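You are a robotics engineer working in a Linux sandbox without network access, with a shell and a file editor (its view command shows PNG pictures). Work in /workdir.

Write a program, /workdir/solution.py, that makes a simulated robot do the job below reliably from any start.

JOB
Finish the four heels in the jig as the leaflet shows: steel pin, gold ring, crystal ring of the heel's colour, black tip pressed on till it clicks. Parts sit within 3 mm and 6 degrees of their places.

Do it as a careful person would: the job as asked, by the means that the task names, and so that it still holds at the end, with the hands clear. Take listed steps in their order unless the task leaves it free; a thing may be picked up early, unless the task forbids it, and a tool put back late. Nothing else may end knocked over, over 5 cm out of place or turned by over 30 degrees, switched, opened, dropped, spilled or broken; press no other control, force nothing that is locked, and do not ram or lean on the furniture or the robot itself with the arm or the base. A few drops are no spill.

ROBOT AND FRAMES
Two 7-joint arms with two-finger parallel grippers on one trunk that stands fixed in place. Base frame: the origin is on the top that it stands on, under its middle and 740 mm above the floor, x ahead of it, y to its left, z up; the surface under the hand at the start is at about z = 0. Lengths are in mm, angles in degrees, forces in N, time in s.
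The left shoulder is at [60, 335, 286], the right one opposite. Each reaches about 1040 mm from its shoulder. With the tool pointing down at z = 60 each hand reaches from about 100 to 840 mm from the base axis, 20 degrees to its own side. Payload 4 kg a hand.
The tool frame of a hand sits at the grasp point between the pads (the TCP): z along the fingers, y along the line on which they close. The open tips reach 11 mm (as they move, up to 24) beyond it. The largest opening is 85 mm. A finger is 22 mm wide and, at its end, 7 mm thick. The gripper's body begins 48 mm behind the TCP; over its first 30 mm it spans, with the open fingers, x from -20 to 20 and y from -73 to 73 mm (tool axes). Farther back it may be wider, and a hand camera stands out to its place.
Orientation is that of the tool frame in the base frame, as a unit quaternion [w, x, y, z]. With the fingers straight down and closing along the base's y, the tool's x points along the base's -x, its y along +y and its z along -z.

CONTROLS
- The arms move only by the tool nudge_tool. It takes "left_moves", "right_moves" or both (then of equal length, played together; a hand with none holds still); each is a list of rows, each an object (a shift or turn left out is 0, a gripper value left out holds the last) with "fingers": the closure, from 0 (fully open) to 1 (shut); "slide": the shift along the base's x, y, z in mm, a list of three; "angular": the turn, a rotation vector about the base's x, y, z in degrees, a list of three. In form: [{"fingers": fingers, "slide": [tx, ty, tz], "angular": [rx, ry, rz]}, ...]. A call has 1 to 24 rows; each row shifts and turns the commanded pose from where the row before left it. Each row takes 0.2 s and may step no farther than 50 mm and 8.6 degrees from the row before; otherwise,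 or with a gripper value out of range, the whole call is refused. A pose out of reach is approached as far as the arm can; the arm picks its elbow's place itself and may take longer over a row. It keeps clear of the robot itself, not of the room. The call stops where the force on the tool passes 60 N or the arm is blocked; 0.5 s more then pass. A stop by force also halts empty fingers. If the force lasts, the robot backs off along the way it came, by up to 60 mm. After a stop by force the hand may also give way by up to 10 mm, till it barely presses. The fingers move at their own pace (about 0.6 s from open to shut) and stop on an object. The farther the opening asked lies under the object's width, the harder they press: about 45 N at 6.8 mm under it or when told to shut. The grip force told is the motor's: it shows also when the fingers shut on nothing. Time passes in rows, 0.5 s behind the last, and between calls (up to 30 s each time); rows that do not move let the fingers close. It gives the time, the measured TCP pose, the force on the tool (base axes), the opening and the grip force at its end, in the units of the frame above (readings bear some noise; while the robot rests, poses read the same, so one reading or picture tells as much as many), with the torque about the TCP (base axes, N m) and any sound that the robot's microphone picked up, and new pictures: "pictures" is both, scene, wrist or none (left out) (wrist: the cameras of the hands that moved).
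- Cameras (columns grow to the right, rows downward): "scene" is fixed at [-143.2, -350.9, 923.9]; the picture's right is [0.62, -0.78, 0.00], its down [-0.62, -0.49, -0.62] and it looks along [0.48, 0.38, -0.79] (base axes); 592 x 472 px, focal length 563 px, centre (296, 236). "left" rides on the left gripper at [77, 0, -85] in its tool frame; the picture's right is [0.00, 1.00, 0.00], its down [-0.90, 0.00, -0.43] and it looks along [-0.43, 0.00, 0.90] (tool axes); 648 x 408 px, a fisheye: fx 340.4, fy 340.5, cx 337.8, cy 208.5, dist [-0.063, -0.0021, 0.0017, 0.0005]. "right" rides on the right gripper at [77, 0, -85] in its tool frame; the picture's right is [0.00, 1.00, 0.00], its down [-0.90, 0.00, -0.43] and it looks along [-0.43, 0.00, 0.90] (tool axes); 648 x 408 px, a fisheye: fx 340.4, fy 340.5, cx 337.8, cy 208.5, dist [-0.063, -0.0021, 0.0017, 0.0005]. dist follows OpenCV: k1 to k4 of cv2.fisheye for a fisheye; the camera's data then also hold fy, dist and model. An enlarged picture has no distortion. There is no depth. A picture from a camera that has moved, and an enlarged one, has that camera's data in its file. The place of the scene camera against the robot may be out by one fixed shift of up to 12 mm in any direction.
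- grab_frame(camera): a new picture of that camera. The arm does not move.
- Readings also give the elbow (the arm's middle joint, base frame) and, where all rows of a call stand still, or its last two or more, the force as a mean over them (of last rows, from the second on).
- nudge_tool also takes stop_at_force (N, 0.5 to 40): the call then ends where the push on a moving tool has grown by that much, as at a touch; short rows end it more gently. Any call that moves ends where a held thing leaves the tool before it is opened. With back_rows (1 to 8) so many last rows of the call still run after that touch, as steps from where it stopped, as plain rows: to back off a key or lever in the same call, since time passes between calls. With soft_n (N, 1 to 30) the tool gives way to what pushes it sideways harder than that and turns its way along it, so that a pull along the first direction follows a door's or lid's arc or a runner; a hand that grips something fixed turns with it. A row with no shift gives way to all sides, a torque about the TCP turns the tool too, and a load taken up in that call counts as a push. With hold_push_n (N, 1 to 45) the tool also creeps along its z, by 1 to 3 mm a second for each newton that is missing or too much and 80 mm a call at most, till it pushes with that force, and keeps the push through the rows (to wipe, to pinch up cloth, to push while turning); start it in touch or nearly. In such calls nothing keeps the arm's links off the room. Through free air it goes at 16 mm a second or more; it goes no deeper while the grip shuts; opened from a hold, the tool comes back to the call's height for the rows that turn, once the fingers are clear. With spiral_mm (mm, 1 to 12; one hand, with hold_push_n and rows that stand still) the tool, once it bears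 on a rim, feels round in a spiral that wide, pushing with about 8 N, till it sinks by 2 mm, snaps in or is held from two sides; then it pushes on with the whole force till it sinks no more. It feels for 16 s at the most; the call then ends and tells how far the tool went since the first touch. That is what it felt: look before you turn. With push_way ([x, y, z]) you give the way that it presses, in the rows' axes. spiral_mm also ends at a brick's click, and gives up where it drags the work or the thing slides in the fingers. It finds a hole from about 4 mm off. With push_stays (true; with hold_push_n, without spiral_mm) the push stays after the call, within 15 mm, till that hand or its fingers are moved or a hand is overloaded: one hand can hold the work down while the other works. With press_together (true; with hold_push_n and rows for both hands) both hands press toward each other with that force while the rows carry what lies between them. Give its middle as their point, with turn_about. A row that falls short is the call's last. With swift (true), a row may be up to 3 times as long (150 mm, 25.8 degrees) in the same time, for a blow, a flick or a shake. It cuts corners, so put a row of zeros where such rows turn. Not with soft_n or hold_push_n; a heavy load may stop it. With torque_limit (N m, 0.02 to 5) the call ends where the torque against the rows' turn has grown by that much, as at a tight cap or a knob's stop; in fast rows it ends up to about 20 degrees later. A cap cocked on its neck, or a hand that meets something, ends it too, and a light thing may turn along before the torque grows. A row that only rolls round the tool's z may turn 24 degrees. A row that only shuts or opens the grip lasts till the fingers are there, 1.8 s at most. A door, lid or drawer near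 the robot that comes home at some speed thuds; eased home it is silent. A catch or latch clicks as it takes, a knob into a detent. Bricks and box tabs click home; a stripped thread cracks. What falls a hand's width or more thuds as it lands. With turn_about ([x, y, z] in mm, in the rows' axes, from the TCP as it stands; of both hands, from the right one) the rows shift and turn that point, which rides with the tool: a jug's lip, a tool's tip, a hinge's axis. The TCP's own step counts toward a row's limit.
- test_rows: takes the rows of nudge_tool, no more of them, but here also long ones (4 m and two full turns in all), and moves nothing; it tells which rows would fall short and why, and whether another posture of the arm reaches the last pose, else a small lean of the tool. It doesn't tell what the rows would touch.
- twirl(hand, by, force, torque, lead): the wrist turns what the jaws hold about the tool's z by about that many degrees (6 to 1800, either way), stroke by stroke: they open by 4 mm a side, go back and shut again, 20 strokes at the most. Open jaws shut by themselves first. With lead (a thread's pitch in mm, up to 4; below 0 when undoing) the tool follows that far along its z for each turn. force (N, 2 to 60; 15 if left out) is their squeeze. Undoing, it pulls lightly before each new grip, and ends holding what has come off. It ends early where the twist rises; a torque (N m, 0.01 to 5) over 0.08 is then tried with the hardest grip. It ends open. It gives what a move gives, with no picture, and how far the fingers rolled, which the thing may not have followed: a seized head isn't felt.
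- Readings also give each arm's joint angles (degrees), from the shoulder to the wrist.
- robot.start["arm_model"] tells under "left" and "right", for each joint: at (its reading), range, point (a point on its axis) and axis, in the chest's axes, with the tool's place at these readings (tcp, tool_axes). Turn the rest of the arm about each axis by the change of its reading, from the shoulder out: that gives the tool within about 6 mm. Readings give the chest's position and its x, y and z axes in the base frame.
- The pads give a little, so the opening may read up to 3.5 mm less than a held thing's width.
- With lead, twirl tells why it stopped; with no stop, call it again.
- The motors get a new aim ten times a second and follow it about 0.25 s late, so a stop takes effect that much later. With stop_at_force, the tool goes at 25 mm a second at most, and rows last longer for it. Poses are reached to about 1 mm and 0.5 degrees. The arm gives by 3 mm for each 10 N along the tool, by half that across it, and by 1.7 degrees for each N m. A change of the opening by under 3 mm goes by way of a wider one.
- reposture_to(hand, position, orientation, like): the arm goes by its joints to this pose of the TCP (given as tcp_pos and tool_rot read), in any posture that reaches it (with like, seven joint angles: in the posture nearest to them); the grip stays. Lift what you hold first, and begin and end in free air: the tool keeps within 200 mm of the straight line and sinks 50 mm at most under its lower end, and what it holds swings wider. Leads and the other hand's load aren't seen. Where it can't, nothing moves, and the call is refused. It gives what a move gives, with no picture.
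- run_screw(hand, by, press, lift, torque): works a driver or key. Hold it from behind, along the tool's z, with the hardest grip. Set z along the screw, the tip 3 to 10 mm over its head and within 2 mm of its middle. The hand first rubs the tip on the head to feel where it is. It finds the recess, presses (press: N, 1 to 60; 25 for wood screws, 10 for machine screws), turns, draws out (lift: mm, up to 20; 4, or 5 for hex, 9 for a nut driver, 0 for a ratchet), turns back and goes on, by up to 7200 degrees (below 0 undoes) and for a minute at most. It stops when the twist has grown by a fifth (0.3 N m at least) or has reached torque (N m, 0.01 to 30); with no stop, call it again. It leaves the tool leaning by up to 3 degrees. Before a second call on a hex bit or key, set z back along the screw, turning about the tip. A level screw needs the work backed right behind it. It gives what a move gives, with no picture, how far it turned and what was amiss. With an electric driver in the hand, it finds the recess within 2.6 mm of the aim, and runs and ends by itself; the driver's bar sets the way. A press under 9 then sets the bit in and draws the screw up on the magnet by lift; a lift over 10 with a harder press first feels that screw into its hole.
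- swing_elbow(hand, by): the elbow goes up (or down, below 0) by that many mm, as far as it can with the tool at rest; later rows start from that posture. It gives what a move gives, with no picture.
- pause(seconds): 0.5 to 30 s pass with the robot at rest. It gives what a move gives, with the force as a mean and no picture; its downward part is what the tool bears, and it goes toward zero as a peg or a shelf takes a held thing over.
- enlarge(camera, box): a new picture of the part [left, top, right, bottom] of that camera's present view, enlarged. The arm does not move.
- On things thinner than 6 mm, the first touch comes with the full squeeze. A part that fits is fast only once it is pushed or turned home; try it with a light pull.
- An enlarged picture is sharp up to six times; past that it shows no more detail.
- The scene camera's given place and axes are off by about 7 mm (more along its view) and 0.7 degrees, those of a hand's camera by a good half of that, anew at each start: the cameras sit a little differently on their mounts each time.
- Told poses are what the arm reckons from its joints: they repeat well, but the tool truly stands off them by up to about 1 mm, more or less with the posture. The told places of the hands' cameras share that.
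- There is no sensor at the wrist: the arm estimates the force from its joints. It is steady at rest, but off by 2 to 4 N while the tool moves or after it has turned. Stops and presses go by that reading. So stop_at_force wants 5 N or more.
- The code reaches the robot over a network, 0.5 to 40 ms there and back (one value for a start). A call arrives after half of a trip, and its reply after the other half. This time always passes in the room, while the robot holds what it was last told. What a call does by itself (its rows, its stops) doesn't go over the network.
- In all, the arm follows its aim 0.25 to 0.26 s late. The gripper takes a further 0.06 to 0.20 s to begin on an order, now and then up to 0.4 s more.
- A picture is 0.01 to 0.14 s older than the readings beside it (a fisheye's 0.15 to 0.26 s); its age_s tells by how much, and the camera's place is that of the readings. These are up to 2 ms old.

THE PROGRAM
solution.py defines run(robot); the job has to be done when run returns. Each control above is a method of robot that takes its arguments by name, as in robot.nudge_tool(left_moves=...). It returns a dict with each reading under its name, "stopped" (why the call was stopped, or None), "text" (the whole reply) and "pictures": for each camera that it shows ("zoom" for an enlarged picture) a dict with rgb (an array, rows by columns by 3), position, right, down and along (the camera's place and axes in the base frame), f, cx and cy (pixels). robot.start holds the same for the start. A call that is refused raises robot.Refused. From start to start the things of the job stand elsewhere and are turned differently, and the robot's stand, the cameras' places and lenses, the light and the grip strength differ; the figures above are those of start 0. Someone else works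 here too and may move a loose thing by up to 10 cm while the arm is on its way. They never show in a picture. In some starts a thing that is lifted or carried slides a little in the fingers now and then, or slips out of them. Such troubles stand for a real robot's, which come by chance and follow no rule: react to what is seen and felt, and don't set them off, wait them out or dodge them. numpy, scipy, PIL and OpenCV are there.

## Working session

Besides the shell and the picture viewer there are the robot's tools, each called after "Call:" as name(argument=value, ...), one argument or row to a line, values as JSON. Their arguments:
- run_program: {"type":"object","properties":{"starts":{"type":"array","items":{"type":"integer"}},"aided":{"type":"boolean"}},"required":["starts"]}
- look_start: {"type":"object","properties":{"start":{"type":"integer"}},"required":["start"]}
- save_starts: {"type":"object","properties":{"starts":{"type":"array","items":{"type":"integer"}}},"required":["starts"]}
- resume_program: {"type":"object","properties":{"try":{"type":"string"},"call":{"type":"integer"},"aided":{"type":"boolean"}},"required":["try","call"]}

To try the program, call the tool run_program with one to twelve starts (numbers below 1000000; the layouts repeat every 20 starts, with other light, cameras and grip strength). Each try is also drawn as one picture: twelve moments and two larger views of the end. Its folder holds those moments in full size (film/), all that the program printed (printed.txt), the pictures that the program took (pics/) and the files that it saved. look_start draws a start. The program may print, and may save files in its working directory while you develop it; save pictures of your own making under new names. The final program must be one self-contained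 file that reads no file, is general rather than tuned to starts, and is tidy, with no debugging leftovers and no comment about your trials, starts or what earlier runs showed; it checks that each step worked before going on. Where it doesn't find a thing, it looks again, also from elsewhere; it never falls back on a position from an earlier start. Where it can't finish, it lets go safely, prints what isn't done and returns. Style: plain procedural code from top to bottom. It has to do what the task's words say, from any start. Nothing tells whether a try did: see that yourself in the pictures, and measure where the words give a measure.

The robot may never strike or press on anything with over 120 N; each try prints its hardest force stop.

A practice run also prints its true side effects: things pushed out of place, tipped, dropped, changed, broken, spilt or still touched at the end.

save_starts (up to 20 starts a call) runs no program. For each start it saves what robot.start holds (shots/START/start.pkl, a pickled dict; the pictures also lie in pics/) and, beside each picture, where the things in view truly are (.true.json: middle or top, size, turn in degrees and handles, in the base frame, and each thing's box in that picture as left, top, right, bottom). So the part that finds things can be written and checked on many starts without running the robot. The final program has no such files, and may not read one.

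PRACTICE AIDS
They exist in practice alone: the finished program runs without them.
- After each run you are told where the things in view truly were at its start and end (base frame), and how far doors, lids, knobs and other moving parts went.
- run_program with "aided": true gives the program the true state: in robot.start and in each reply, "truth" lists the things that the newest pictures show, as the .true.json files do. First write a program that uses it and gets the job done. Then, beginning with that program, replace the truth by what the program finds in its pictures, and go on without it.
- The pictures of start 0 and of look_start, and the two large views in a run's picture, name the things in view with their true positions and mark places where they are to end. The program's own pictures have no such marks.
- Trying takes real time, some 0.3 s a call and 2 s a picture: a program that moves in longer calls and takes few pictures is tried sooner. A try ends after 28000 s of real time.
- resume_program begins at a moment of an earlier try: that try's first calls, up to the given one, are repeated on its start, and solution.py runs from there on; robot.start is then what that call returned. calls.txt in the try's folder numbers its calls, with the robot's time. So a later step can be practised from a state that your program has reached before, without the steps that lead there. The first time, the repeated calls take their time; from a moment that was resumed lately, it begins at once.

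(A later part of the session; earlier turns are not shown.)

View /workdir/runs/008_start3/film.png

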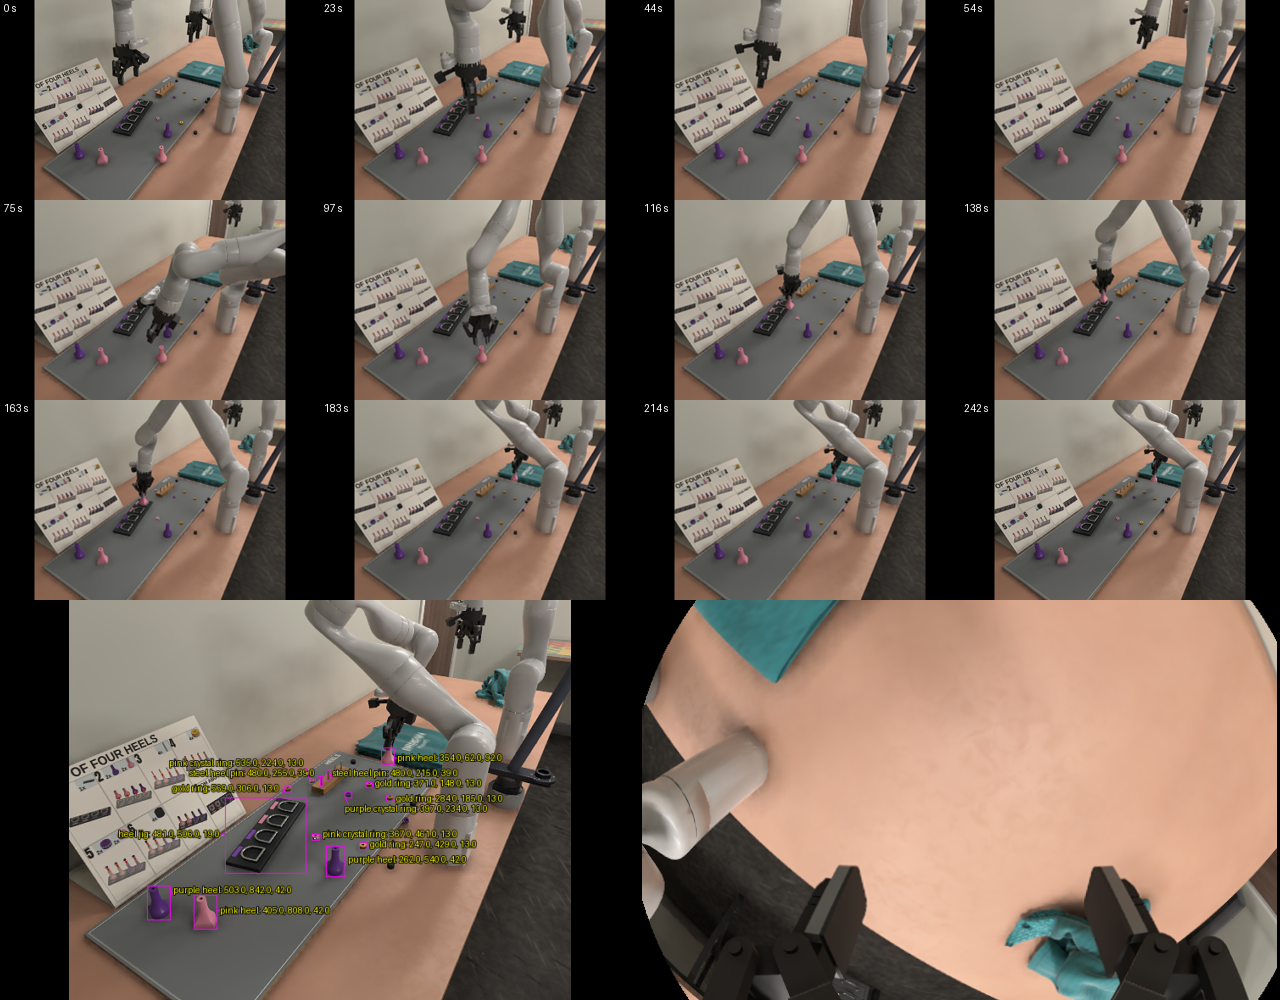

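```bash
cd /workdir; ls; wc -l dev/p*.py
```

```text
dev
pics
runs
shots
solution.py
start0
  325 dev/p1_fit.py
  118 dev/p1_shapes.py
  228 dev/p2_see.py
  360 dev/p3_move.py
  427 dev/p4_task.py
 1458 total
```

```bash
cd /workdir/dev; cat p3_move.py
```

```text
# ---------------------------------------------------------------- reach and room

SHOULDERS = {"left": np.array([60.0, 330, 286]), "right": np.array([60.0, -330, 286])}
RESTS = {"left": (230, 720, 300), "right": (320, -540, 300)}
OTHER = {"left": "right", "right": "left"}
UPPER_ARM, FOREARM, WRIST_TO_TCP = 421, 314.5, 309.5
OPEN = 85
SAFE_HEIGHT = 130
ROBOT = {}


class Trouble(Exception):
    """A step did not work out."""


def tool_at(position, turn, lean):
    """A tool pose; at a lean of 0 it points down, and more lean brings the camera over the fingers."""
    return frame(position, UP * turn) @ frame(turn=(0, 180 + lean, 0))


def reading(hand, name):
    return np.array(ROBOT["reply"][f"{hand}_{name}"], float)


def tool_pose(hand):
    turn = Rotation.from_quat(np.roll(reading(hand, "tool_rot"), -1)).as_rotvec(degrees=True)
    return frame(reading(hand, "tcp_pos"), turn)


def carried(poses, points):
    """The points, given in the tool frame, for each pose of an array."""
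    return np.einsum("...ij,pj->...pi", poses[..., :3, :3], points) + poses[..., None, :3, 3]


def wrist_and_elbow(hand, poses):
    """Where the wrist is, and the elbow at its highest."""
    wrist = poses[..., :3, 3] - WRIST_TO_TCP * poses[..., :3, 2]
    span, way = length(wrist - SHOULDERS[hand])[..., None], unit(wrist - SHOULDERS[hand])
    along = (span ** 2 + UPPER_ARM ** 2 - FOREARM ** 2) / (2 * span)
    rise = np.sqrt(np.maximum(UPPER_ARM ** 2 - along ** 2, 1))
    return wrist, SHOULDERS[hand] + along * way + rise * unit(UP - way * way[..., 2:])


def strain(hand, poses):
    """From 0 where the arm is at ease to 1 where a joint is at its limit."""
    wrist, elbow = wrist_and_elbow(hand, poses)
    forearm = unit(wrist - elbow)
    local = np.einsum("...i,...ij->...j", forearm, poses[..., :3, :3])
    twist = angle(np.cross(elbow - SHOULDERS[hand], forearm), np.cross(forearm, poses[..., :3, 2]))
    out = wrist - SHOULDERS[hand]
    return np.max([np.interp(length(out), (255, 330, 630, 720), (1, 0, 0, 1)),
                   np.interp(angle(forearm, poses[..., :3, 2]), (8, 30, 90, 113), (1, 0, 0, 1)),
                   np.interp(twist, (80, 160), (0, 1)),
                   np.interp(abs(np.degrees(np.arctan2(local[..., 1], local[..., 0]))), (125, 168), (0, 1)),
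                   np.interp(abs(np.degrees(np.arctan2(out[..., 1], out[..., 0]))), (90, 125), (0, 1))], axis=0)


def hand_balls(opening, load=None):
    """Balls (x, y, z, radius) in the tool frame that cover a hand, its camera and its load."""
    half, tip = opening / 2, finger_reach(opening)
    side = [(-6, half + 3.5, tip - 5.5, 5), (6, half + 3.5, tip - 5.5, 5), (-3, half + 6, tip - 18, 8),
            (3, half + 6, tip - 18, 8), (0, half + 10, tip - 33, 14), (0, half + 20, tip - 53, 20),
            (0, 46 + half / 5, -60, 24), (52, 25, -168, 32)]
    balls = side + [(x, -y, z, radius) for x, y, z, radius in side]
    balls += [(0, 0, -90, 44), (0, 0, -130, 50), (0, 0, -180, 54), (0, 0, -240, 56), (0, 0, -305, 62),
              (84, 0, -98, 36), (52, 0, -122, 30)]
    if load:
        part = PARTS[load["name"]]
        balls += [(*apply(load["pose"], UP * z), min(part["radius"], 9))
                  for z in np.linspace(0, part["height"], 2 + part["height"] // 10)]
        if part is HEEL:
            balls += [(*point, 10) for point in apply(load["pose"], circle(15, 6, 8))]
    return np.array(balls, float)


def rod(start, end, radius):
    """A solid is a box, given by its pose and half sizes, and widened across its z by a radius."""
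    start, end = np.array(start, float), np.array(end, float)
    return pointed(frame((start + end) / 2), unit(end - start)), (0, 0, length(end - start) / 2), radius


def fixtures(hand, but_place=None):
    """The solids that a hand must keep off, with the other arm parked."""
    other = tool_at(RESTS[OTHER[hand]], 0, 0)
    wrist, elbow = wrist_and_elbow(OTHER[hand], other)
    solids = [(frame((0, 0, -100)), (2000, 2000, 100), 0), (frame((-20, 0, 93)), (90, 26, 10), 0),
              rod((0, 0, -50), (0, 0, 85), 50), rod((0, 0, 100), (-200, 0, 700), 25),
              rod(SHOULDERS[OTHER[hand]], elbow, 55), rod(elbow, wrist, 55), rod(wrist, other[:3, 3], 110)]
    for shoulder in SHOULDERS.values():
        solids += [rod(shoulder - 300 * UP, shoulder, 50), rod(shoulder - 70 * UP, shoulder + 50 * UP, 60)]
    if "mat" in WORLD:
        (mat, half), (leaflet, span) = WORLD["mat"], WORLD["leaflet"]
        solids += [(mat, (*(half - 2), MAT_TOP), 0), (leaflet @ frame((0, 40, 0)), (span, 42, 160), 0),
                   (mat @ frame((0, half[1] + 295, 0)), (2000, 100, 2000), 0)]
        solids += [(pose, (*size, 35), 0) for pose, size in WORLD["cloths"]]
    if "jig" in WORLD:
        solids += [(WORLD["jig"] @ frame((0, 0, -10)), (150, 45, 10), 1),
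                   (WORLD["jig"] @ frame((0, 4, 0)), (134, 26, 8), 1)]
        for place in range(4):
            if WORLD["done"][place] and place != but_place:
                seat = seat_of(place)
                solids += [rod(seat[:3, 3], apply(seat, UP * 25), 22),
                           rod(seat[:3, 3], apply(seat, UP * stack_height(place)), 12)]
    if "block" in WORLD:
        solids.append((WORLD["block"], (80, 23, 20), 1))
    return solids


def litter(but_near=None):
    """The solids of the loose parts."""
    solids = []
    for thing in loose_parts():
        part, foot = PARTS[thing["name"]], thing["at"] * (1, 1, 0)
        if thing["likely"] > 0.45 and (but_near is None or length((foot - but_near)[:2]) > part["radius"] + 10):
            solids.append(rod(foot, thing["at"] + UP * (24 if "slot" in thing else 5), part["radius"] + 2))
            if part is HEEL:
                solids.append(rod(foot, foot + UP * 78, 18))
    return solids


def gaps(poses, balls, solids):
    """For each pose and each solid, how far the nearest ball is from it."""
    centres = carried(poses, balls[:, :3])
    result = np.zeros(poses.shape[:-2] + (len(solids),))
    for number, (pose, half, radius) in enumerate(solids):
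        beyond = abs(apply(inverse(pose), centres)) - half
        across = length(np.maximum(beyond[..., :2], 0)) + np.minimum(beyond[..., :2].max(-1), 0) - radius
        both = np.stack([across, beyond[..., 2]], axis=-1)
        distance = length(np.maximum(both, 0)) + np.minimum(both.max(-1), 0)
        result[..., number] = (distance - balls[:, 3]).min(-1)
    return result


def effort(hand, poses, balls, hard, soft):
    """How awkward each tool pose of an array is; endless where it is out of reach or blocked."""
    strained = strain(hand, poses)
    cost = np.full(strained.shape, np.inf)
    within = strained < 1
    room = gaps(poses[within], balls, hard + soft)
    blocked = np.where(room[:, :len(hard)].min(-1) < 0, np.inf, 0)
    cost[within] = 4 * strained[within] ** 2 + np.exp(-np.maximum(room, -15) / 5).sum(-1) + blocked
    return cost


def detour(start, poses):
    """A small cost for the way from one pose to each of an array."""
    cosine = (np.einsum("...ij,ij->...", poses[..., :3, :3], start[:3, :3]) - 1) / 2
    return 0.2 * np.arccos(np.clip(cosine, -1, 1)) + length(poses[..., :3, 3] - start[:3, 3]) / 1500


def balls_of(hand):
    return hand_balls(reading(hand, "grip_width"), ROBOT["loads"][hand])


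def easiest(hand, poses, extra=0, but_place=None):
    """The one of these tool poses that suits the hand best."""
    poses = np.array(poses)
    cost = effort(hand, poses, balls_of(hand), fixtures(hand, but_place), litter())
    cost += detour(tool_pose(hand), poses) + extra
    if not np.isfinite(cost).any():
        raise Trouble(f"the {hand} hand has no room or reach there")
    return poses[cost.argmin()]


def raised(hand, pose, height):
    """The pose, lifted till nothing of the hand and its load is under that height."""
    balls = balls_of(hand)
    return shifted(pose, UP * max(0, height - np.min(apply(pose, balls[:, :3])[:, 2] - balls[:, 3])))


def between(start, end, step=35, rounds=0, bulge=(0, 0, 0)):
    """The poses on the way from start to end, with further whole turns and a bulge to one side."""
    tilt = swing(start[:3, 2], end[:3, 2])
    roll = turn_between(pointed(start, end[:3, 2]), end) @ end[:3, 2] + 360 * rounds
    shift, bulge = end[:3, 3] - start[:3, 3], np.array(bulge)
    count = int(max((length(shift) + 3 * length(bulge)) / step, np.hypot(length(tilt), roll) / 8)) + 1
    return [placed(frame(turn=tilt * t) @ start @ frame(turn=UP * roll * t),
                   start[:3, 3] + t * shift + 4 * t * (1 - t) * bulge) for t in np.arange(1, count + 1) / count]


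def routes(hand, start, goal):
    """Ways from start to goal, the plainest first."""
    if length((goal - start)[:2, 3]) < 60 and length(turn_between(start, goal)) < 20:
        yield between(start, goal)
    outward = unit(((start[:3, 3] + goal[:3, 3]) / 2 - SHOULDERS[hand]) * (1, 1, 0))
    for height in (SAFE_HEIGHT, 210, 300):
        first, last = raised(hand, start, height), raised(hand, goal, height)
        for bulge in (0, 70, -70, 150, 240):
            for rounds in (0, 1, -1):
                middle = between(first, last, 35, rounds, bulge * outward)
                yield between(start, first) + middle + between(last, goal)


# ---------------------------------------------------------------- moving

def command(hand, rows, **options):
    """Play rows; returns whether they were stopped."""
    for first in range(0, len(rows), 24):
        reply = ROBOT["reply"] = ROBOT["api"].nudge_tool(**{f"{hand}_moves": rows[first:first + 24]}, **options)
        ROBOT["clicked"] |= any(sound in str(reply.get("heard")) for sound in ("snap", "click"))
        load = ROBOT["loads"][hand]
        if load and reading(hand, "grip_width") < PARTS[load["name"]]["width"] / 2:
            ROBOT["loads"][hand] = None
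            raise Trouble(f"the {load['name']} slipped out of the fingers")
        if reply["stopped"]:
            return True
    return False


def follow(hand, path, rest=2, **options):
    """Move along poses and rest for some rows; returns whether the move was stopped."""
    rows = [{"slide": (after - before)[:3, 3].tolist(), "angular": turn_between(before, after).tolist()}
            for before, after in zip([tool_pose(hand)] + path, path)]
    return command(hand, rows + [{}] * rest, **options)


def feel(hand, shift, step=2, force=6):
    """Shift the tool slowly till it touches something; returns whether it did."""
    start = tool_pose(hand)
    return follow(hand, between(start, shifted(start, shift), step), 0, stop_at_force=force)


def slide(hand, shift, step=12):
    start = tool_pose(hand)
    if follow(hand, between(start, shifted(start, shift), step), 1):
        raise Trouble(f"the {hand} hand was stopped")


def settle(hand, goal, axis=UP):
    """Correct the tool's pose till it is on the line through goal along axis."""
    for attempt in range(6):
        miss = (goal - tool_pose(hand))[:3, 3]
        if length(np.cross(miss, axis)) < 0.25 + 0.06 * attempt and abs(miss @ axis) < 1.5:
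            return
        follow(hand, between(tool_pose(hand), shifted(goal, -0.25 * miss * (attempt > 0))), 1)


def set_fingers(hand, opening):
    command(hand, [{"fingers": float(np.clip(1 - opening / OPEN, 0, 1))}] * 2)


def travel(hand, goal):
    """Bring the hand to a pose by a way that is in reach and clear of everything."""
    for _ in range(3):
        start, balls, solids = tool_pose(hand), balls_of(hand), fixtures(hand) + litter()
        needed = np.minimum(gaps(np.array([start, goal]), balls, solids).min(0) - 2, 6)
        best, least = None, np.inf
        for path in routes(hand, start, goal):
            faults = np.sum(strain(hand, np.array(path)) >= 1)
            if faults < least and (gaps(np.array(path), balls, solids) > needed).all():
                best, least = path, faults
            if least == 0:
                break
        if best is None:
            raise Trouble(f"the {hand} hand has no clear way")
        if follow(hand, best):
            raise Trouble(f"the {hand} hand was stopped on its way")
        sag = wrist_and_elbow(hand, tool_pose(hand))[1][2] - reading(hand, "elbow")[2]
        if sag > 20:
            ROBOT["reply"] = ROBOT["api"].swing_elbow(hand=hand, by=float(sag + 5))
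        if length((goal - tool_pose(hand))[:3, 3]) < 4 and length(turn_between(tool_pose(hand), goal)) < 2:
            return
    raise Trouble(f"the {hand} hand falls short")


def unwind(hand):
    """Lift the hand, and bring the arm's joints near the middle of their ranges."""
    slide(hand, UP * max(0, 290 - tool_pose(hand)[2, 3]), 35)
    position = reading(hand, "tcp_pos")
    out = position - SHOULDERS[hand]
    pose = tool_at(position, 180 + np.degrees(np.arctan2(out[1], out[0])), 0)
    ROBOT["reply"] = ROBOT["api"].reposture_to(
        hand=hand, position=position.tolist(), like=[0, 20, 0, 90, 0, 70, 0],
        orientation=np.roll(Rotation.from_matrix(pose[:3, :3]).as_quat(), 1).tolist())


def parked(hand):
    return length(reading(hand, "tcp_pos") - RESTS[hand]) < 20


def park(hand):
    if not parked(hand):
        travel(hand, easiest(hand, [tool_at(RESTS[hand], turn, 0) for turn in range(0, 360, 15)]))


# ---------------------------------------------------------------- taking pictures

NOMINAL_MOUNT = frame((77, 0, -85), (0, -25.47, 0)) @ frame(turn=(0, 0, 90))


def view_of(hand, picture):
    told = np.eye(4)
    told[:3, :3] = Rotation.from_matrix(np.column_stack([picture[k] for k in ("right", "down", "along")])).as_matrix()
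    tool = placed(told @ inverse(NOMINAL_MOUNT), reading(hand, "tcp_pos"))
    return {"rgb": picture["rgb"].astype(np.float32), "tool": tool, "camera": tool @ ROBOT["mounts"][hand],
            "f": picture["f"], "centre": np.array([picture["cx"], picture["cy"]]), "dist": picture.get("dist"),
            "opening": reading(hand, "grip_width"), "grey": ROBOT["greys"][hand]}


def lens_of(hand):
    """The whole view of a hand's camera, in the tool frame."""
    return dict(view_of(hand, ROBOT["api"].start["pictures"][hand]), tool=np.eye(4), camera=ROBOT["mounts"][hand])


def snapshot(hand):
    return view_of(hand, ROBOT["api"].grab_frame(camera=hand)["pictures"][hand])


def close_up(hand, point, radius):
    lens, local = lens_of(hand), apply(inverse(tool_pose(hand)), point)
    size = np.array(lens["rgb"].shape[1::-1])
    half = int(np.clip(radius * pixels_per_mm(lens, local), 54, size[1] / 2))
    u, v = np.clip(project(lens, local), half, size - half).astype(int).tolist()
    reply = ROBOT["api"].enlarge(camera=hand, box=[u - half, v - half, u + half, v + half])
    return view_of(hand, reply["pictures"]["zoom"])


def calibrate(hand):
    """Find how the camera sits on the hand, from the edges of the wide open finger pads."""
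    pads = {side: np.array([0, 45 * side, -9.0]) for side in (1, -1)}
    views = [dict(close_up(hand, apply(tool_pose(hand), pad), 25), opening=300) for pad in pads.values()]
    tool, camera, shifts = views[0]["tool"], views[0]["camera"], []
    for view, (side, pad) in zip(views, pads.items()):
        shape = pad_shape([side])
        shape["edges"][:, 0] -= pad
        guesses = [tool @ frame(pad + depth * unit(pad - NOMINAL_MOUNT[:3, 3])) for depth in range(-9, 10, 3)]
        shifts.append(search(shape, guesses, [view], 13, density=4)[0][1][:3, 3] - apply(tool, pad))
    starts = [shifted(tool, np.mean(shifts, axis=0) + camera[:3, :3] @ (across, 0, depth))
              for across in (-1.4, -0.7, 0, 0.7, 1.4) for depth in (-4, -2, 0, 2, 4)]
    pose, share = max((refine(pad_shape([1, -1]), start, views, (5, 5, 5, 1, 1, 1), (1, 0.7, 0.5, 0.3, 0.3))
                       for start in starts), key=lambda fit: fit[1])
    if share > ROBOT["calibrated"][hand]:
        ROBOT["mounts"][hand], ROBOT["calibrated"][hand] = inverse(pose) @ camera, share


def look_from_above(hand, x, y):
    """A whole picture from high over a point of the table."""
    poses = [tool_at((x, y, 430), turn, lean) @ frame(-NOMINAL_MOUNT[:3, 3])
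             for turn in range(0, 360, 15) for lean in (15, 5, 30)]
    travel(hand, easiest(hand, poses, np.tile((0, 0.5, 0.5), 24)))
    return snapshot(hand)


def look_past_fingers(hand, pose, point, radius, slant, height=SAFE_HEIGHT):
    """A close-up of a point from a slant; the hand is turned as in pose and stays over the height."""
    pose, lens, balls = raised(hand, pose, height), lens_of(hand), balls_of(hand)
    poses = np.array([shifted(pose, (x, y, z)) for x in range(-160, 161, 16) for y in range(-160, 161, 16)
                      for z in (0, 70)])
    eye, local = lens["camera"][:3, 3], carried(inverse(poses), [point])[:, 0]
    near = balls[balls[:, 2] > -70]
    spread = np.degrees(0.6 * radius / length(local - eye))
    free = angle(near[:, :3] - eye, (local - eye)[:, None]) - np.degrees(near[:, 3] / length(near[:, :3] - eye))
    pixels, size = project(lens, local), lens["rgb"].shape[1::-1]
    border = np.degrees(np.minimum(pixels, size - pixels).min(-1) / lens["f"])
    hidden = np.maximum(spread - np.minimum(free.min(-1), border - 3), 0)
    slants = angle(carried(poses, [eye])[:, 0] - point, UP)
    travel(hand, easiest(hand, poses, hidden + abs(slants - slant) / 6 + (poses[:, 2, 3] - pose[2, 3]) / 50))
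    return close_up(hand, point, radius)
```

```bash
cd /workdir/dev; cat p4_task.py
```

```text
# ---------------------------------------------------------------- measuring

def best_fit(shape, guesses, views, reach, slack, gates=None, tries=3):
    found = search(shape, guesses, views, reach, gates)[:tries]
    return max((refine(shape, pose, views, slack) for _, pose in found), key=lambda fit: fit[1])


def colour_share(name, pose, views):
    """How much of a part's picture has the part's colour."""
    part = PARTS[name]
    radius = 0.7 * min(part["radius"], 9)
    points = apply(pose, np.vstack([circle(radius, part["height"] * k, 16) for k in (0.3, 0.6, 1)]))
    values = np.concatenate([sample(colours(view)[colour_of(name)].astype(np.float32),
                                    project(view, points))[in_sight(view, points)] for view in views])
    return values.sum() / max(len(values), 1)


def floor_under(points):
    """The height of the table, or of what lies on it, at these points."""
    height = np.zeros(np.shape(points)[:-1])
    mat, half = WORLD["mat"]
    for pose, size, top in ((mat, half - 2, MAT_TOP), (WORLD["jig"], (148, 43), MAT_TOP + 12)):
        height = np.where((abs(apply(inverse(pose), points)[..., :2]) < size).all(-1), top, height)
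    return height


def resting(part, at, tilt=0, way=0, spin=0):
    """The pose of a part that stands, leans or lies at a place of the table."""
    lift = part["height"] / 2 * abs(np.cos(np.radians(tilt))) + min(part["radius"], 9) * np.sin(np.radians(tilt))
    middle = frame((at[0], at[1], floor_under(at) + lift), UP * way) @ frame(turn=(0, tilt, 0))
    return middle @ frame(-UP * part["height"] / 2, UP * spin)


def measure_loose(thing, views):
    """The pose of a loose part, which may stand, lean or lie."""
    name, part, at = thing["name"], PARTS[thing["name"]], thing["at"]
    if "slot" in thing:
        guess = frame(at - UP * PIN["height"] / 2)
        pose, share = best_fit(PIN_IN_BLOCK, [guess], views, 14, (3, 3, 2, 1.5, 1.5, 0.01))
        if share < 0.6 or abs(pose - guess)[2, 3] > 5:
            raise Trouble("no pin stands at that place of the block")
        return pose
    gates = [colours(view)[colour_of(name)] for view in views]
    spins = range(0, 360, 15) if part is HEEL else [0]
    standing = [resting(part, at, spin=spin) for spin in spins]
    leaning = [resting(part, at, tilt, way, spin)
               for tilt in part["tilts"] for way in range(0, 360, part["ways"]) for spin in spins[::3]]
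    best = (None, 0)
    for guesses, give, tries in ((standing, 0.5, 3), (leaning, 10, 8))[part is PIN:]:
        slack = (4, 4, 4, give, give, 20 if part is HEEL else 0.01)
        pose, share = best_fit(part["shape"], guesses, views, part["radius"] + 8, slack, gates, tries)
        if part is HEEL:
            guesses = [pose @ frame(turn=UP * spin) for spin in spins]
            pose, share = best_fit(part["shape"], guesses, views, 3, slack, gates)
        if share > best[1] + 0.04 and colour_share(name, pose, views) > 0.4 and -3 < middle_of(name, pose)[2] < 70:
            best = pose, share
        if best[1] > 0.78:
            break
    pose, share = best
    if share < 0.55:
        raise Trouble(f"no {name} shows where it was expected")
    return upended(name, pose) if part is not HEEL and pose[2, 2] < 0 else pose


def measure_load(load, view):
    """The pose of the held part in the tool frame; it may have slid down, spun or tipped between the pads."""
    part, tool = PARTS[load["name"]], view["tool"]
    pose = tool @ load["pose"]
    axes = placed(pointed(tool, -pose[:3, 2]), apply(pose, UP * part["grip"]))
    maps = edge_maps(view, axes[:3, 3], density=4)
    spins = range(-40, 41, 5) if part is HEEL else [0]
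    fits = [(0.3, pose)]
    for tips, doubt in (([0], 0), ([-24, -18, -12, -8, -4, 4, 8, 12, 18, 24], 0.08)):
        guesses = [axes @ frame(turn=(0, tip, 0)) @ frame(UP * sunk, UP * spin) @ inverse(axes) @ pose
                   for tip in tips for sunk in np.arange(-3, 2.2 * part["span"], 1.5) for spin in spins]
        guesses.sort(key=lambda guess: -slide_outline(part["shape"], guess, view, *maps, 0)[0])
        for guess in [pose] + guesses[:4]:
            slack = (0.5, 0.3, 1.5, 0.5, 3 if doubt else 0.7, 10 if part is HEEL else 0.01)
            found, share = refine(part["shape"], guess, [view], slack, (1, 0.7, 0.5, 0.5), axes)
            fits.append((share - doubt - 0.03 * (guess is not pose), found))
        if max(merit for merit, _ in fits) > 0.75:
            break
    return inverse(tool) @ max(fits, key=lambda fit: fit[0])[1]


def measure_pocket(place, views):
    """The pose that a heel takes in an empty pocket, or None."""
    shape = dict(JIG, edges=JIG["edges"].copy())
    shape["edges"][:, 0] -= (POCKETS[place], BORE_Y, 0)
    guesses = [seat_of(place) @ frame(turn=UP * turn) for turn in (-3, 0, 3)]
    pose, share = best_fit(shape, guesses, views, 10, (4, 4, 4, 1.5, 1.5, 3))
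    return pose if share > 0.5 and abs(pose[2, 3] - MAT_TOP - 12) < 12 else None


def measure_stack(place, views):
    """The pose of the heel in a pocket, or None."""
    count = WORLD["done"][place]
    pose, share = best_fit(STACKS[count], [seat_of(place)], views, 10, (3, 3, 2, 0.7, 0.7, 0.5))
    return pose if share > 0.45 and abs(pose - seat_of(place))[2, 3] < 5 else None


def measure_pin_head(seat, views):
    """How far the top of the pin stands off its heel's axis."""
    guess = seat @ frame(UP * PIN["rest"])
    pose, share = refine(PIN_HEAD, guess, views[-1:], (0.7, 0.7, 0.1, 0.01, 0.01, 0.01), (0.9, 0.6, 0.4))
    return (pose - guess)[:3, 3] * (share > 0.5)


# ---------------------------------------------------------------- looking round

def survey(shift=0):
    """Look over the whole table, and note the furniture, the jig, the block and the loose parts."""
    views = []
    for hand, lanes in (("right", range(-360, 0, 120)), ("left", range(840, -1, -120))):
        park(OTHER[hand])
        set_fingers(hand, OPEN)
        own = []
        for y in lanes:
            own.append(look_from_above(hand, 270 if (y // 120 + shift) % 2 else 420, y + 25 * (shift % 3)))
            if ROBOT["calibrated"][hand] < 0.94 - 0.02 * len(own) - 0.05 * shift:
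                calibrate(hand)
        ROBOT["greys"][hand] = grey_of(own)
        views += [dict(view, camera=view["tool"] @ ROBOT["mounts"][hand], grey=ROBOT["greys"][hand]) for view in own]
    if "mat" not in WORLD:
        spot_furniture(views)
    if "mat" not in WORLD:
        raise Trouble("the mat does not show")
    note_jig(views)
    block = spot_block(views)
    if block is not None:
        WORLD["block"] = block
    spot_parts(views)


def note_jig(views):
    jig = spot_jig(views)
    if jig is None:
        raise Trouble("the jig does not show")
    WORLD["jig"] = jig
    WORLD["seats"] = [frame((x, BORE_Y, 0)) for x in POCKETS]
    if "labels" not in WORLD:
        maps, points = top_maps(views, jig[2, 3], ("pink", "purple"))
        local = apply(inverse(jig), points)[..., :2]
        spots = [(abs(local - (x, LABEL_Y)) < (20, 6)).all(-1) for x in POCKETS]
        WORLD["labels"] = [max(maps, key=lambda colour: maps[colour][spot].sum()) for spot in spots]


def look_at_place(hand, place, pose):
    """Measure a pocket, or the stack in it, with the hand turned as in pose; returns the views."""
    for attempt in range(3):
        count = WORLD["done"][place]
        top = apply(seat_of(place), UP * stack_height(place))
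        point, radius = (top - 14 * UP, 32) if count else (apply(seat_of(place), (0, -10, 4)), 50)
        views = [look_past_fingers(hand, pose, point, radius, 33 + 5 * attempt),
                 look_past_fingers(hand, pose, point, radius * 0.8, 5, top[2] + 15)]
        seat = measure_stack(place, views) if count else measure_pocket(place, views)
        if seat is not None:
            WORLD["seats"][place] = inverse(WORLD["jig"]) @ seat
            return views
        x, y = WORLD["jig"][:2, 3]
        note_jig([look_from_above(hand, np.clip(x + side, 250, 450), y + side) for side in (-50, 50)])
    raise Trouble(f"pocket {place + 1} does not show as it should")


# ---------------------------------------------------------------- picking up

LEANS = np.array([-150, -135, -60, -45, -30, -20, -10, 0, 10, 20, 30, 45, 60, 75, 90, 135, 150])
PAD_SHIFTS = np.array([-7, 0, 7])
GRIPS = np.array([[[tool_at((0, 0, 0), turn, lean) @ frame((shift, 0, 0)) for shift in PAD_SHIFTS]
                   for lean in LEANS] for turn in range(0, 360, 15)])
PAD_TIP = 24
PLAY = 18


def goal_of(name, place):
    return seat_of(place) @ frame(UP * PARTS[name]["rest"])


def grips_on(part, pose):
    """Tool poses that grip a part where it lies, with the pads just off the floor, and their flaws."""
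    grips = pose @ frame(UP * part["grip"]) @ GRIPS @ frame(UP * (part["depth"] - PAD_TIP))
    half = part["width"] / 2
    corners = carried(grips, [(x, y, PAD_TIP) for x in (-11, 0, 11) for y in (-half - 14, -half, half, half + 14)])
    closing = grips[..., :3, 1]
    lift = np.maximum((floor_under(corners) + 0.8 - corners[..., 2]).max(-1), 0)
    grips[..., :3, 3] += lift[..., None] * unit(UP - closing * closing[..., 2:])
    line = apply(pose, np.outer(part["grip"] + np.linspace(-1, 1, 17) * part["span"], UP))
    local = carried(inverse(grips), line)
    covered = np.mean((abs(local[..., 0]) < 10) & (local[..., 2] < PAD_TIP - 1), axis=-1)
    leaning = np.interp(LEANS, (-60, -30, 0, 20, 30, 60, 90), (3, 1.8, 1, 0, 0.2, 1.5, 2.5))
    flaws = 3 * (1 - covered) + 4 * abs(closing[..., 2]) + leaning[:, None] + 0.03 * abs(PAD_SHIFTS)
    return grips, np.where(covered < 0.3, np.inf, flaws)


def plan_grip(name, pose, place, any_turn):
    """The best hand and grip for a part: hand, part pose, tool pose, and whether it leads straight to its place."""
    part, plans = PARTS[name], []
    balls, soft = hand_balls(part["width"] + PLAY), litter(middle_of(name, pose))
    tilt = angle(pose[:3, 2], UP)
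    if part is not HEEL and tilt > 5:
        pose = frame(pose[:3, 3], UP * np.degrees(np.arctan2(pose[1, 2], pose[0, 2]))) @ frame(turn=(0, tilt, 0))
    ways = [pose] if tilt < 60 or part is HEEL or part is TIP else [pose, upended(name, pose)]
    helpful = abs(LEANS) <= (150 if tilt > 120 or part is PIN else 60 if tilt > 25 else 45)
    ends = goal_of(name, place) @ frame(UP * part["grip"]) @ GRIPS @ frame(UP * (part["depth"] - PAD_TIP))
    for hand in SHOULDERS:
        placing = effort(hand, ends, balls, fixtures(hand, place), soft)
        placing += 2 * strain(hand, frame(UP * 60) @ ends) ** 4
        placing = placing.min(axis=0) + np.zeros(placing.shape) if any_turn else placing
        aside = np.where(helpful, 12, np.inf)[:, None]
        for way in ways:
            grips, cost = grips_on(part, way)
            cost += effort(hand, grips, balls, fixtures(hand), soft) + 2 * strain(hand, frame(UP * 110) @ grips) ** 4
            cost += np.minimum(placing, aside) + detour(tool_pose(hand), grips) + parked(hand)
            best = np.unravel_index(cost.argmin(), cost.shape)
            plans.append((cost[best], hand, way, grips[best], (placing < aside)[best]))
    cost, *plan = min(plans, key=lambda plan: plan[0])
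    if not np.isfinite(cost):
        raise Trouble(f"no hand can grip the {name}")
    return plan


def choose_part(name):
    """Take the likeliest loose part of that name off the list; places that were tried in vain count less."""
    def promise(thing):
        misses = sum(other == name and length(at - thing["at"]) < 15 for other, at in WORLD["tried"])
        return thing["likely"] * 0.4 ** misses

    things = [thing for thing in loose_parts() if thing["name"] == name]
    if not things:
        raise Trouble(f"no {name} is in sight")
    thing = max(things, key=promise)
    WORLD["tried"].append((name, thing["at"]))
    return thing


def hover_over(hand, grip, thing, radius):
    """Bring the open fingers over a loose part; returns a close-up of it."""
    travel(hand, shifted(grip, UP * 45))
    return close_up(hand, thing["at"], radius)


def pick_up(name, place):
    """Find a part, measure it and lift it; returns the hand and whether this grip leads to the place."""
    part, thing = PARTS[name], choose_part(name)
    standing = frame(thing["at"] - UP * part["height"] / 2)
    if "slot" not in thing:
        standing[2, 3] = floor_under(thing["at"])
    radius = 20 + part["height"] / 2
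    hand, _, grip, _ = plan_grip(name, shifted(standing, UP * 5), place, True)
    park(OTHER[hand])
    set_fingers(hand, part["width"] + PLAY)
    views = [look_past_fingers(hand, grip, thing["at"], radius, 33), hover_over(hand, grip, thing, radius)]
    seer, (hand, pose, grip, direct) = hand, plan_grip(name, measure_loose(thing, views), place, part is not HEEL)
    if hand != seer or length(turn_between(tool_pose(hand), grip)) > 20:
        park(OTHER[hand])
        set_fingers(hand, part["width"] + PLAY)
        view = hover_over(hand, grip, dict(thing, at=middle_of(name, pose)), radius)
        shift = measure_again(PIN_IN_BLOCK if "slot" in thing else part["shape"], pose, view)
        pose, grip = shifted(pose, shift), shifted(grip, shift)
    WORLD["loose"] = [other for other in WORLD["loose"] if other is not thing]
    travel(hand, shifted(grip, UP * 35))
    if feel(hand, (shifted(grip, UP * 5) - tool_pose(hand))[:3, 3], 4):
        raise Trouble(f"a finger met something beside the {name}")
    settle(hand, shifted(grip, UP * 5))
    if feel(hand, -UP * (tool_pose(hand) - grip)[2, 3]):
        slide(hand, UP * 1.5)
    set_fingers(hand, 0)
    if not -3.5 < reading(hand, "grip_width") - part["width"] < 2:
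        set_fingers(hand, part["width"] + PLAY)
        raise Trouble(f"the fingers missed the {name}")
    held = inverse(tool_pose(hand)) @ pose @ frame(UP * part["grip"])
    held = placed(pointed(held, unit(held[:3, 2] * (1, 0, 1))), held[:3, 3] * (1, 0, 1))
    ROBOT["loads"][hand] = {"name": name, "pose": held @ frame(-UP * part["grip"])}
    if "slot" in thing:
        WORLD["slots"].remove(thing["slot"])
    slide(hand, UP * 30, 7)
    WORLD["tried"].pop()
    return hand, direct


def measure_again(shape, pose, view):
    """How far a part lies off the pose that other views gave."""
    guess = search(shape, [pose], [view], 6)[0][1]
    guess = placed(pose, on_level(view, project(view, guess[:3, 3]), pose[2, 3]))
    found, share = refine(shape, guess, [view], (2, 2, 0.01, 0.01, 0.01, 0.01), (1.5, 1, 0.5), frame(guess[:3, 3]))
    if share < 0.4:
        raise Trouble("the part no longer shows at its place")
    return (found - pose)[:3, 3]


# ---------------------------------------------------------------- putting down

def let_go(hand, lift):
    part = PARTS[ROBOT["loads"][hand]["name"]]
    ROBOT["loads"][hand] = None
    set_fingers(hand, part["width"] + PLAY)
    slide(hand, lift)


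def set_aside(hand):
    """Put the held part on a free spot of the mat: standing if the grip allows it, or else lying."""
    load, (mat, half) = ROBOT["loads"][hand], WORLD["mat"]
    lean = np.degrees(np.arctan2(load["pose"][0, 2], -load["pose"][2, 2]))
    if abs(lean) > 70 or PARTS[load["name"]] is PIN:
        lean -= 90 if lean > 0 else -90
    spots = np.array([frame((x, y, 60)) for x in range(250, 520, 20) for y in range(-200, 700, 20)])
    spots = spots[(abs(apply(inverse(mat), spots[:, :3, 3])[:, :2]) < half - 70).all(-1)]
    taken = [thing["at"] for thing in loose_parts() if thing["likely"] > 0.45]
    taken += [apply(WORLD["jig"], (x, y, 0)) for x in range(-140, 141, 35) for y in (-35, 35)]
    taken += [apply(WORLD["block"], (x, 0, 0)) for x in range(-70, 71, 35) if "block" in WORLD]
    room = length(spots[:, None, :2, 3] - np.array(taken)[:, :2]).min(-1)
    cost = np.maximum(90 - room, 0) / 10 + length(spots[:, :2, 3] - (350, 60)) / 100
    best = np.argsort(cost)[:25]
    to_tool = frame(-middle_of(load["name"], load["pose"]))
    poses = [raised(hand, tool_at(spot[:3, 3] - 60 * UP, turn, lean) @ to_tool, MAT_TOP + 8)
             for spot in spots[best] for turn in range(0, 360, 20)]
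    travel(hand, easiest(hand, poses, np.repeat(cost[best], 18)))
    feel(hand, -UP * 30)
    at = middle_of(load["name"], tool_pose(hand) @ load["pose"])
    slide(hand, UP * 1)
    let_go(hand, UP * 50)
    WORLD["loose"].append({"name": load["name"], "at": at, "likely": 1.1})


def placing_pose(hand, goal, place):
    """The tool pose that brings the held part to goal; a round part may take any turn about its axis."""
    load = ROBOT["loads"][hand]
    if PARTS[load["name"]] is HEEL:
        return goal @ inverse(load["pose"])
    goal = placed(pointed(tool_pose(hand) @ load["pose"], goal[:3, 2]), goal[:3, 3])
    poses = np.array([goal @ frame(turn=UP * turn) @ inverse(load["pose"]) for turn in range(0, 360, 10)])
    return easiest(hand, poses, 2 * strain(hand, frame(UP * 60) @ poses) ** 4, place)


def push_home(hand, end, axis):
    """Move along -axis to a little past end, going on after a touch while it gives; returns the way left."""
    left = (tool_pose(hand) - end)[:3, 3] @ axis
    for _ in range(4):
        touched = feel(hand, (shifted(end, -3 * axis) - tool_pose(hand))[:3, 3])
        before, left = left, (tool_pose(hand) - end)[:3, 3] @ axis
        if not touched or left < 1 or before - left < 1.2 or ROBOT["clicked"]:
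            break
    return left


def fit_on(hand, place):
    """Take the held part to its place, set it in and let go."""
    load = ROBOT["loads"][hand]
    name, part = load["name"], PARTS[load["name"]]
    end = placing_pose(hand, goal_of(name, place), place)
    for attempt, (ahead, aside) in enumerate(((0, 0), (0, 0), (1, 0), (-1, 0), (0, 1), (0, -1), (2, 0), (-2, 0))):
        if attempt < 2:
            views = look_at_place(hand, place, end)
            middle = middle_of(name, tool_pose(hand) @ load["pose"])
            load["pose"] = measure_load(load, close_up(hand, middle, part["radius"] + 14))
            goal = goal_of(name, place)
            if WORLD["done"][place] > 1:
                goal = shifted(goal, 0.7 * measure_pin_head(seat_of(place), views))
            if part is not HEEL:
                goal = placed(pointed(tool_pose(hand) @ load["pose"], goal[:3, 2]), goal[:3, 3])
            end, axis = goal @ inverse(load["pose"]), goal[:3, 2]
        aim = shifted(end, 1.4 * (ahead * np.cross(end[:3, 1], axis) + aside * end[:3, 1]))
        if attempt < 2:
            travel(hand, shifted(aim, axis * (part["travel"] + 18)))
            feel(hand, (shifted(aim, axis * (part["travel"] + 4)) - tool_pose(hand))[:3, 3], 4)
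        settle(hand, shifted(aim, axis * (part["travel"] + 4)), axis)
        ROBOT["clicked"] = False
        left = push_home(hand, aim, axis)
        if part is TIP and left < 4 and not ROBOT["clicked"]:
            feel(hand, -axis * 14, 2, 20)
        if ROBOT["clicked"] if part is TIP else left < min(part["travel"] / 2, 6):
            break
        slide(hand, axis * max(part["travel"] + 4 - left, 3))
    else:
        raise Trouble(f"the {name} does not go into its place")
    WORLD["done"][place] += 1
    let_go(hand, axis * 36)
    look_at_place(hand, place, end)


# ---------------------------------------------------------------- the job

def free_hands():
    """Lift the working hand clear, and put down what it holds."""
    for hand in SHOULDERS:
        if not parked(hand):
            pose = tool_pose(hand)
            slide(hand, (raised(hand, pose, SAFE_HEIGHT) - pose)[:3, 3], 20)
            if ROBOT["loads"][hand]:
                set_aside(hand)


def run(robot):
    ROBOT.update(api=robot, reply=robot.start, clicked=False, loads=dict.fromkeys(SHOULDERS),
                 mounts=dict.fromkeys(SHOULDERS, NOMINAL_MOUNT), calibrated=dict.fromkeys(SHOULDERS, 0.5),
                 greys=dict.fromkeys(SHOULDERS, np.ones(3)))
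    WORLD.update(loose=[], tried=[], slots=[-60, -20, 20, 60], done=[0] * 4)
    for hand in SHOULDERS:
        unwind(hand)
    troubles, fresh = np.zeros((4, 6), int), False
    while True:
        open_places = [place for place, count in enumerate(WORLD["done"]) if count < 5 and troubles[place, count] < 3]
        if not open_places or troubles.sum() > 8:
            break
        place = min(open_places, key=lambda place: WORLD["done"][place])
        step = WORLD["done"][place]
        try:
            if not fresh:
                free_hands()
                survey(troubles.sum())
                fresh = True
            hand, direct = pick_up(part_for(place, step), place)
            if direct:
                fit_on(hand, place)
            else:
                troubles[place, step] += 1
                set_aside(hand)
        except (Trouble, robot.Refused) as trouble:
            print(f"Heel {place + 1}, step {step + 1}: {trouble}.")
            troubles[place, step] += 1
            fresh = False
    free_hands()
    for hand in SHOULDERS:
        park(hand)
    print(WORLD["done"])
```

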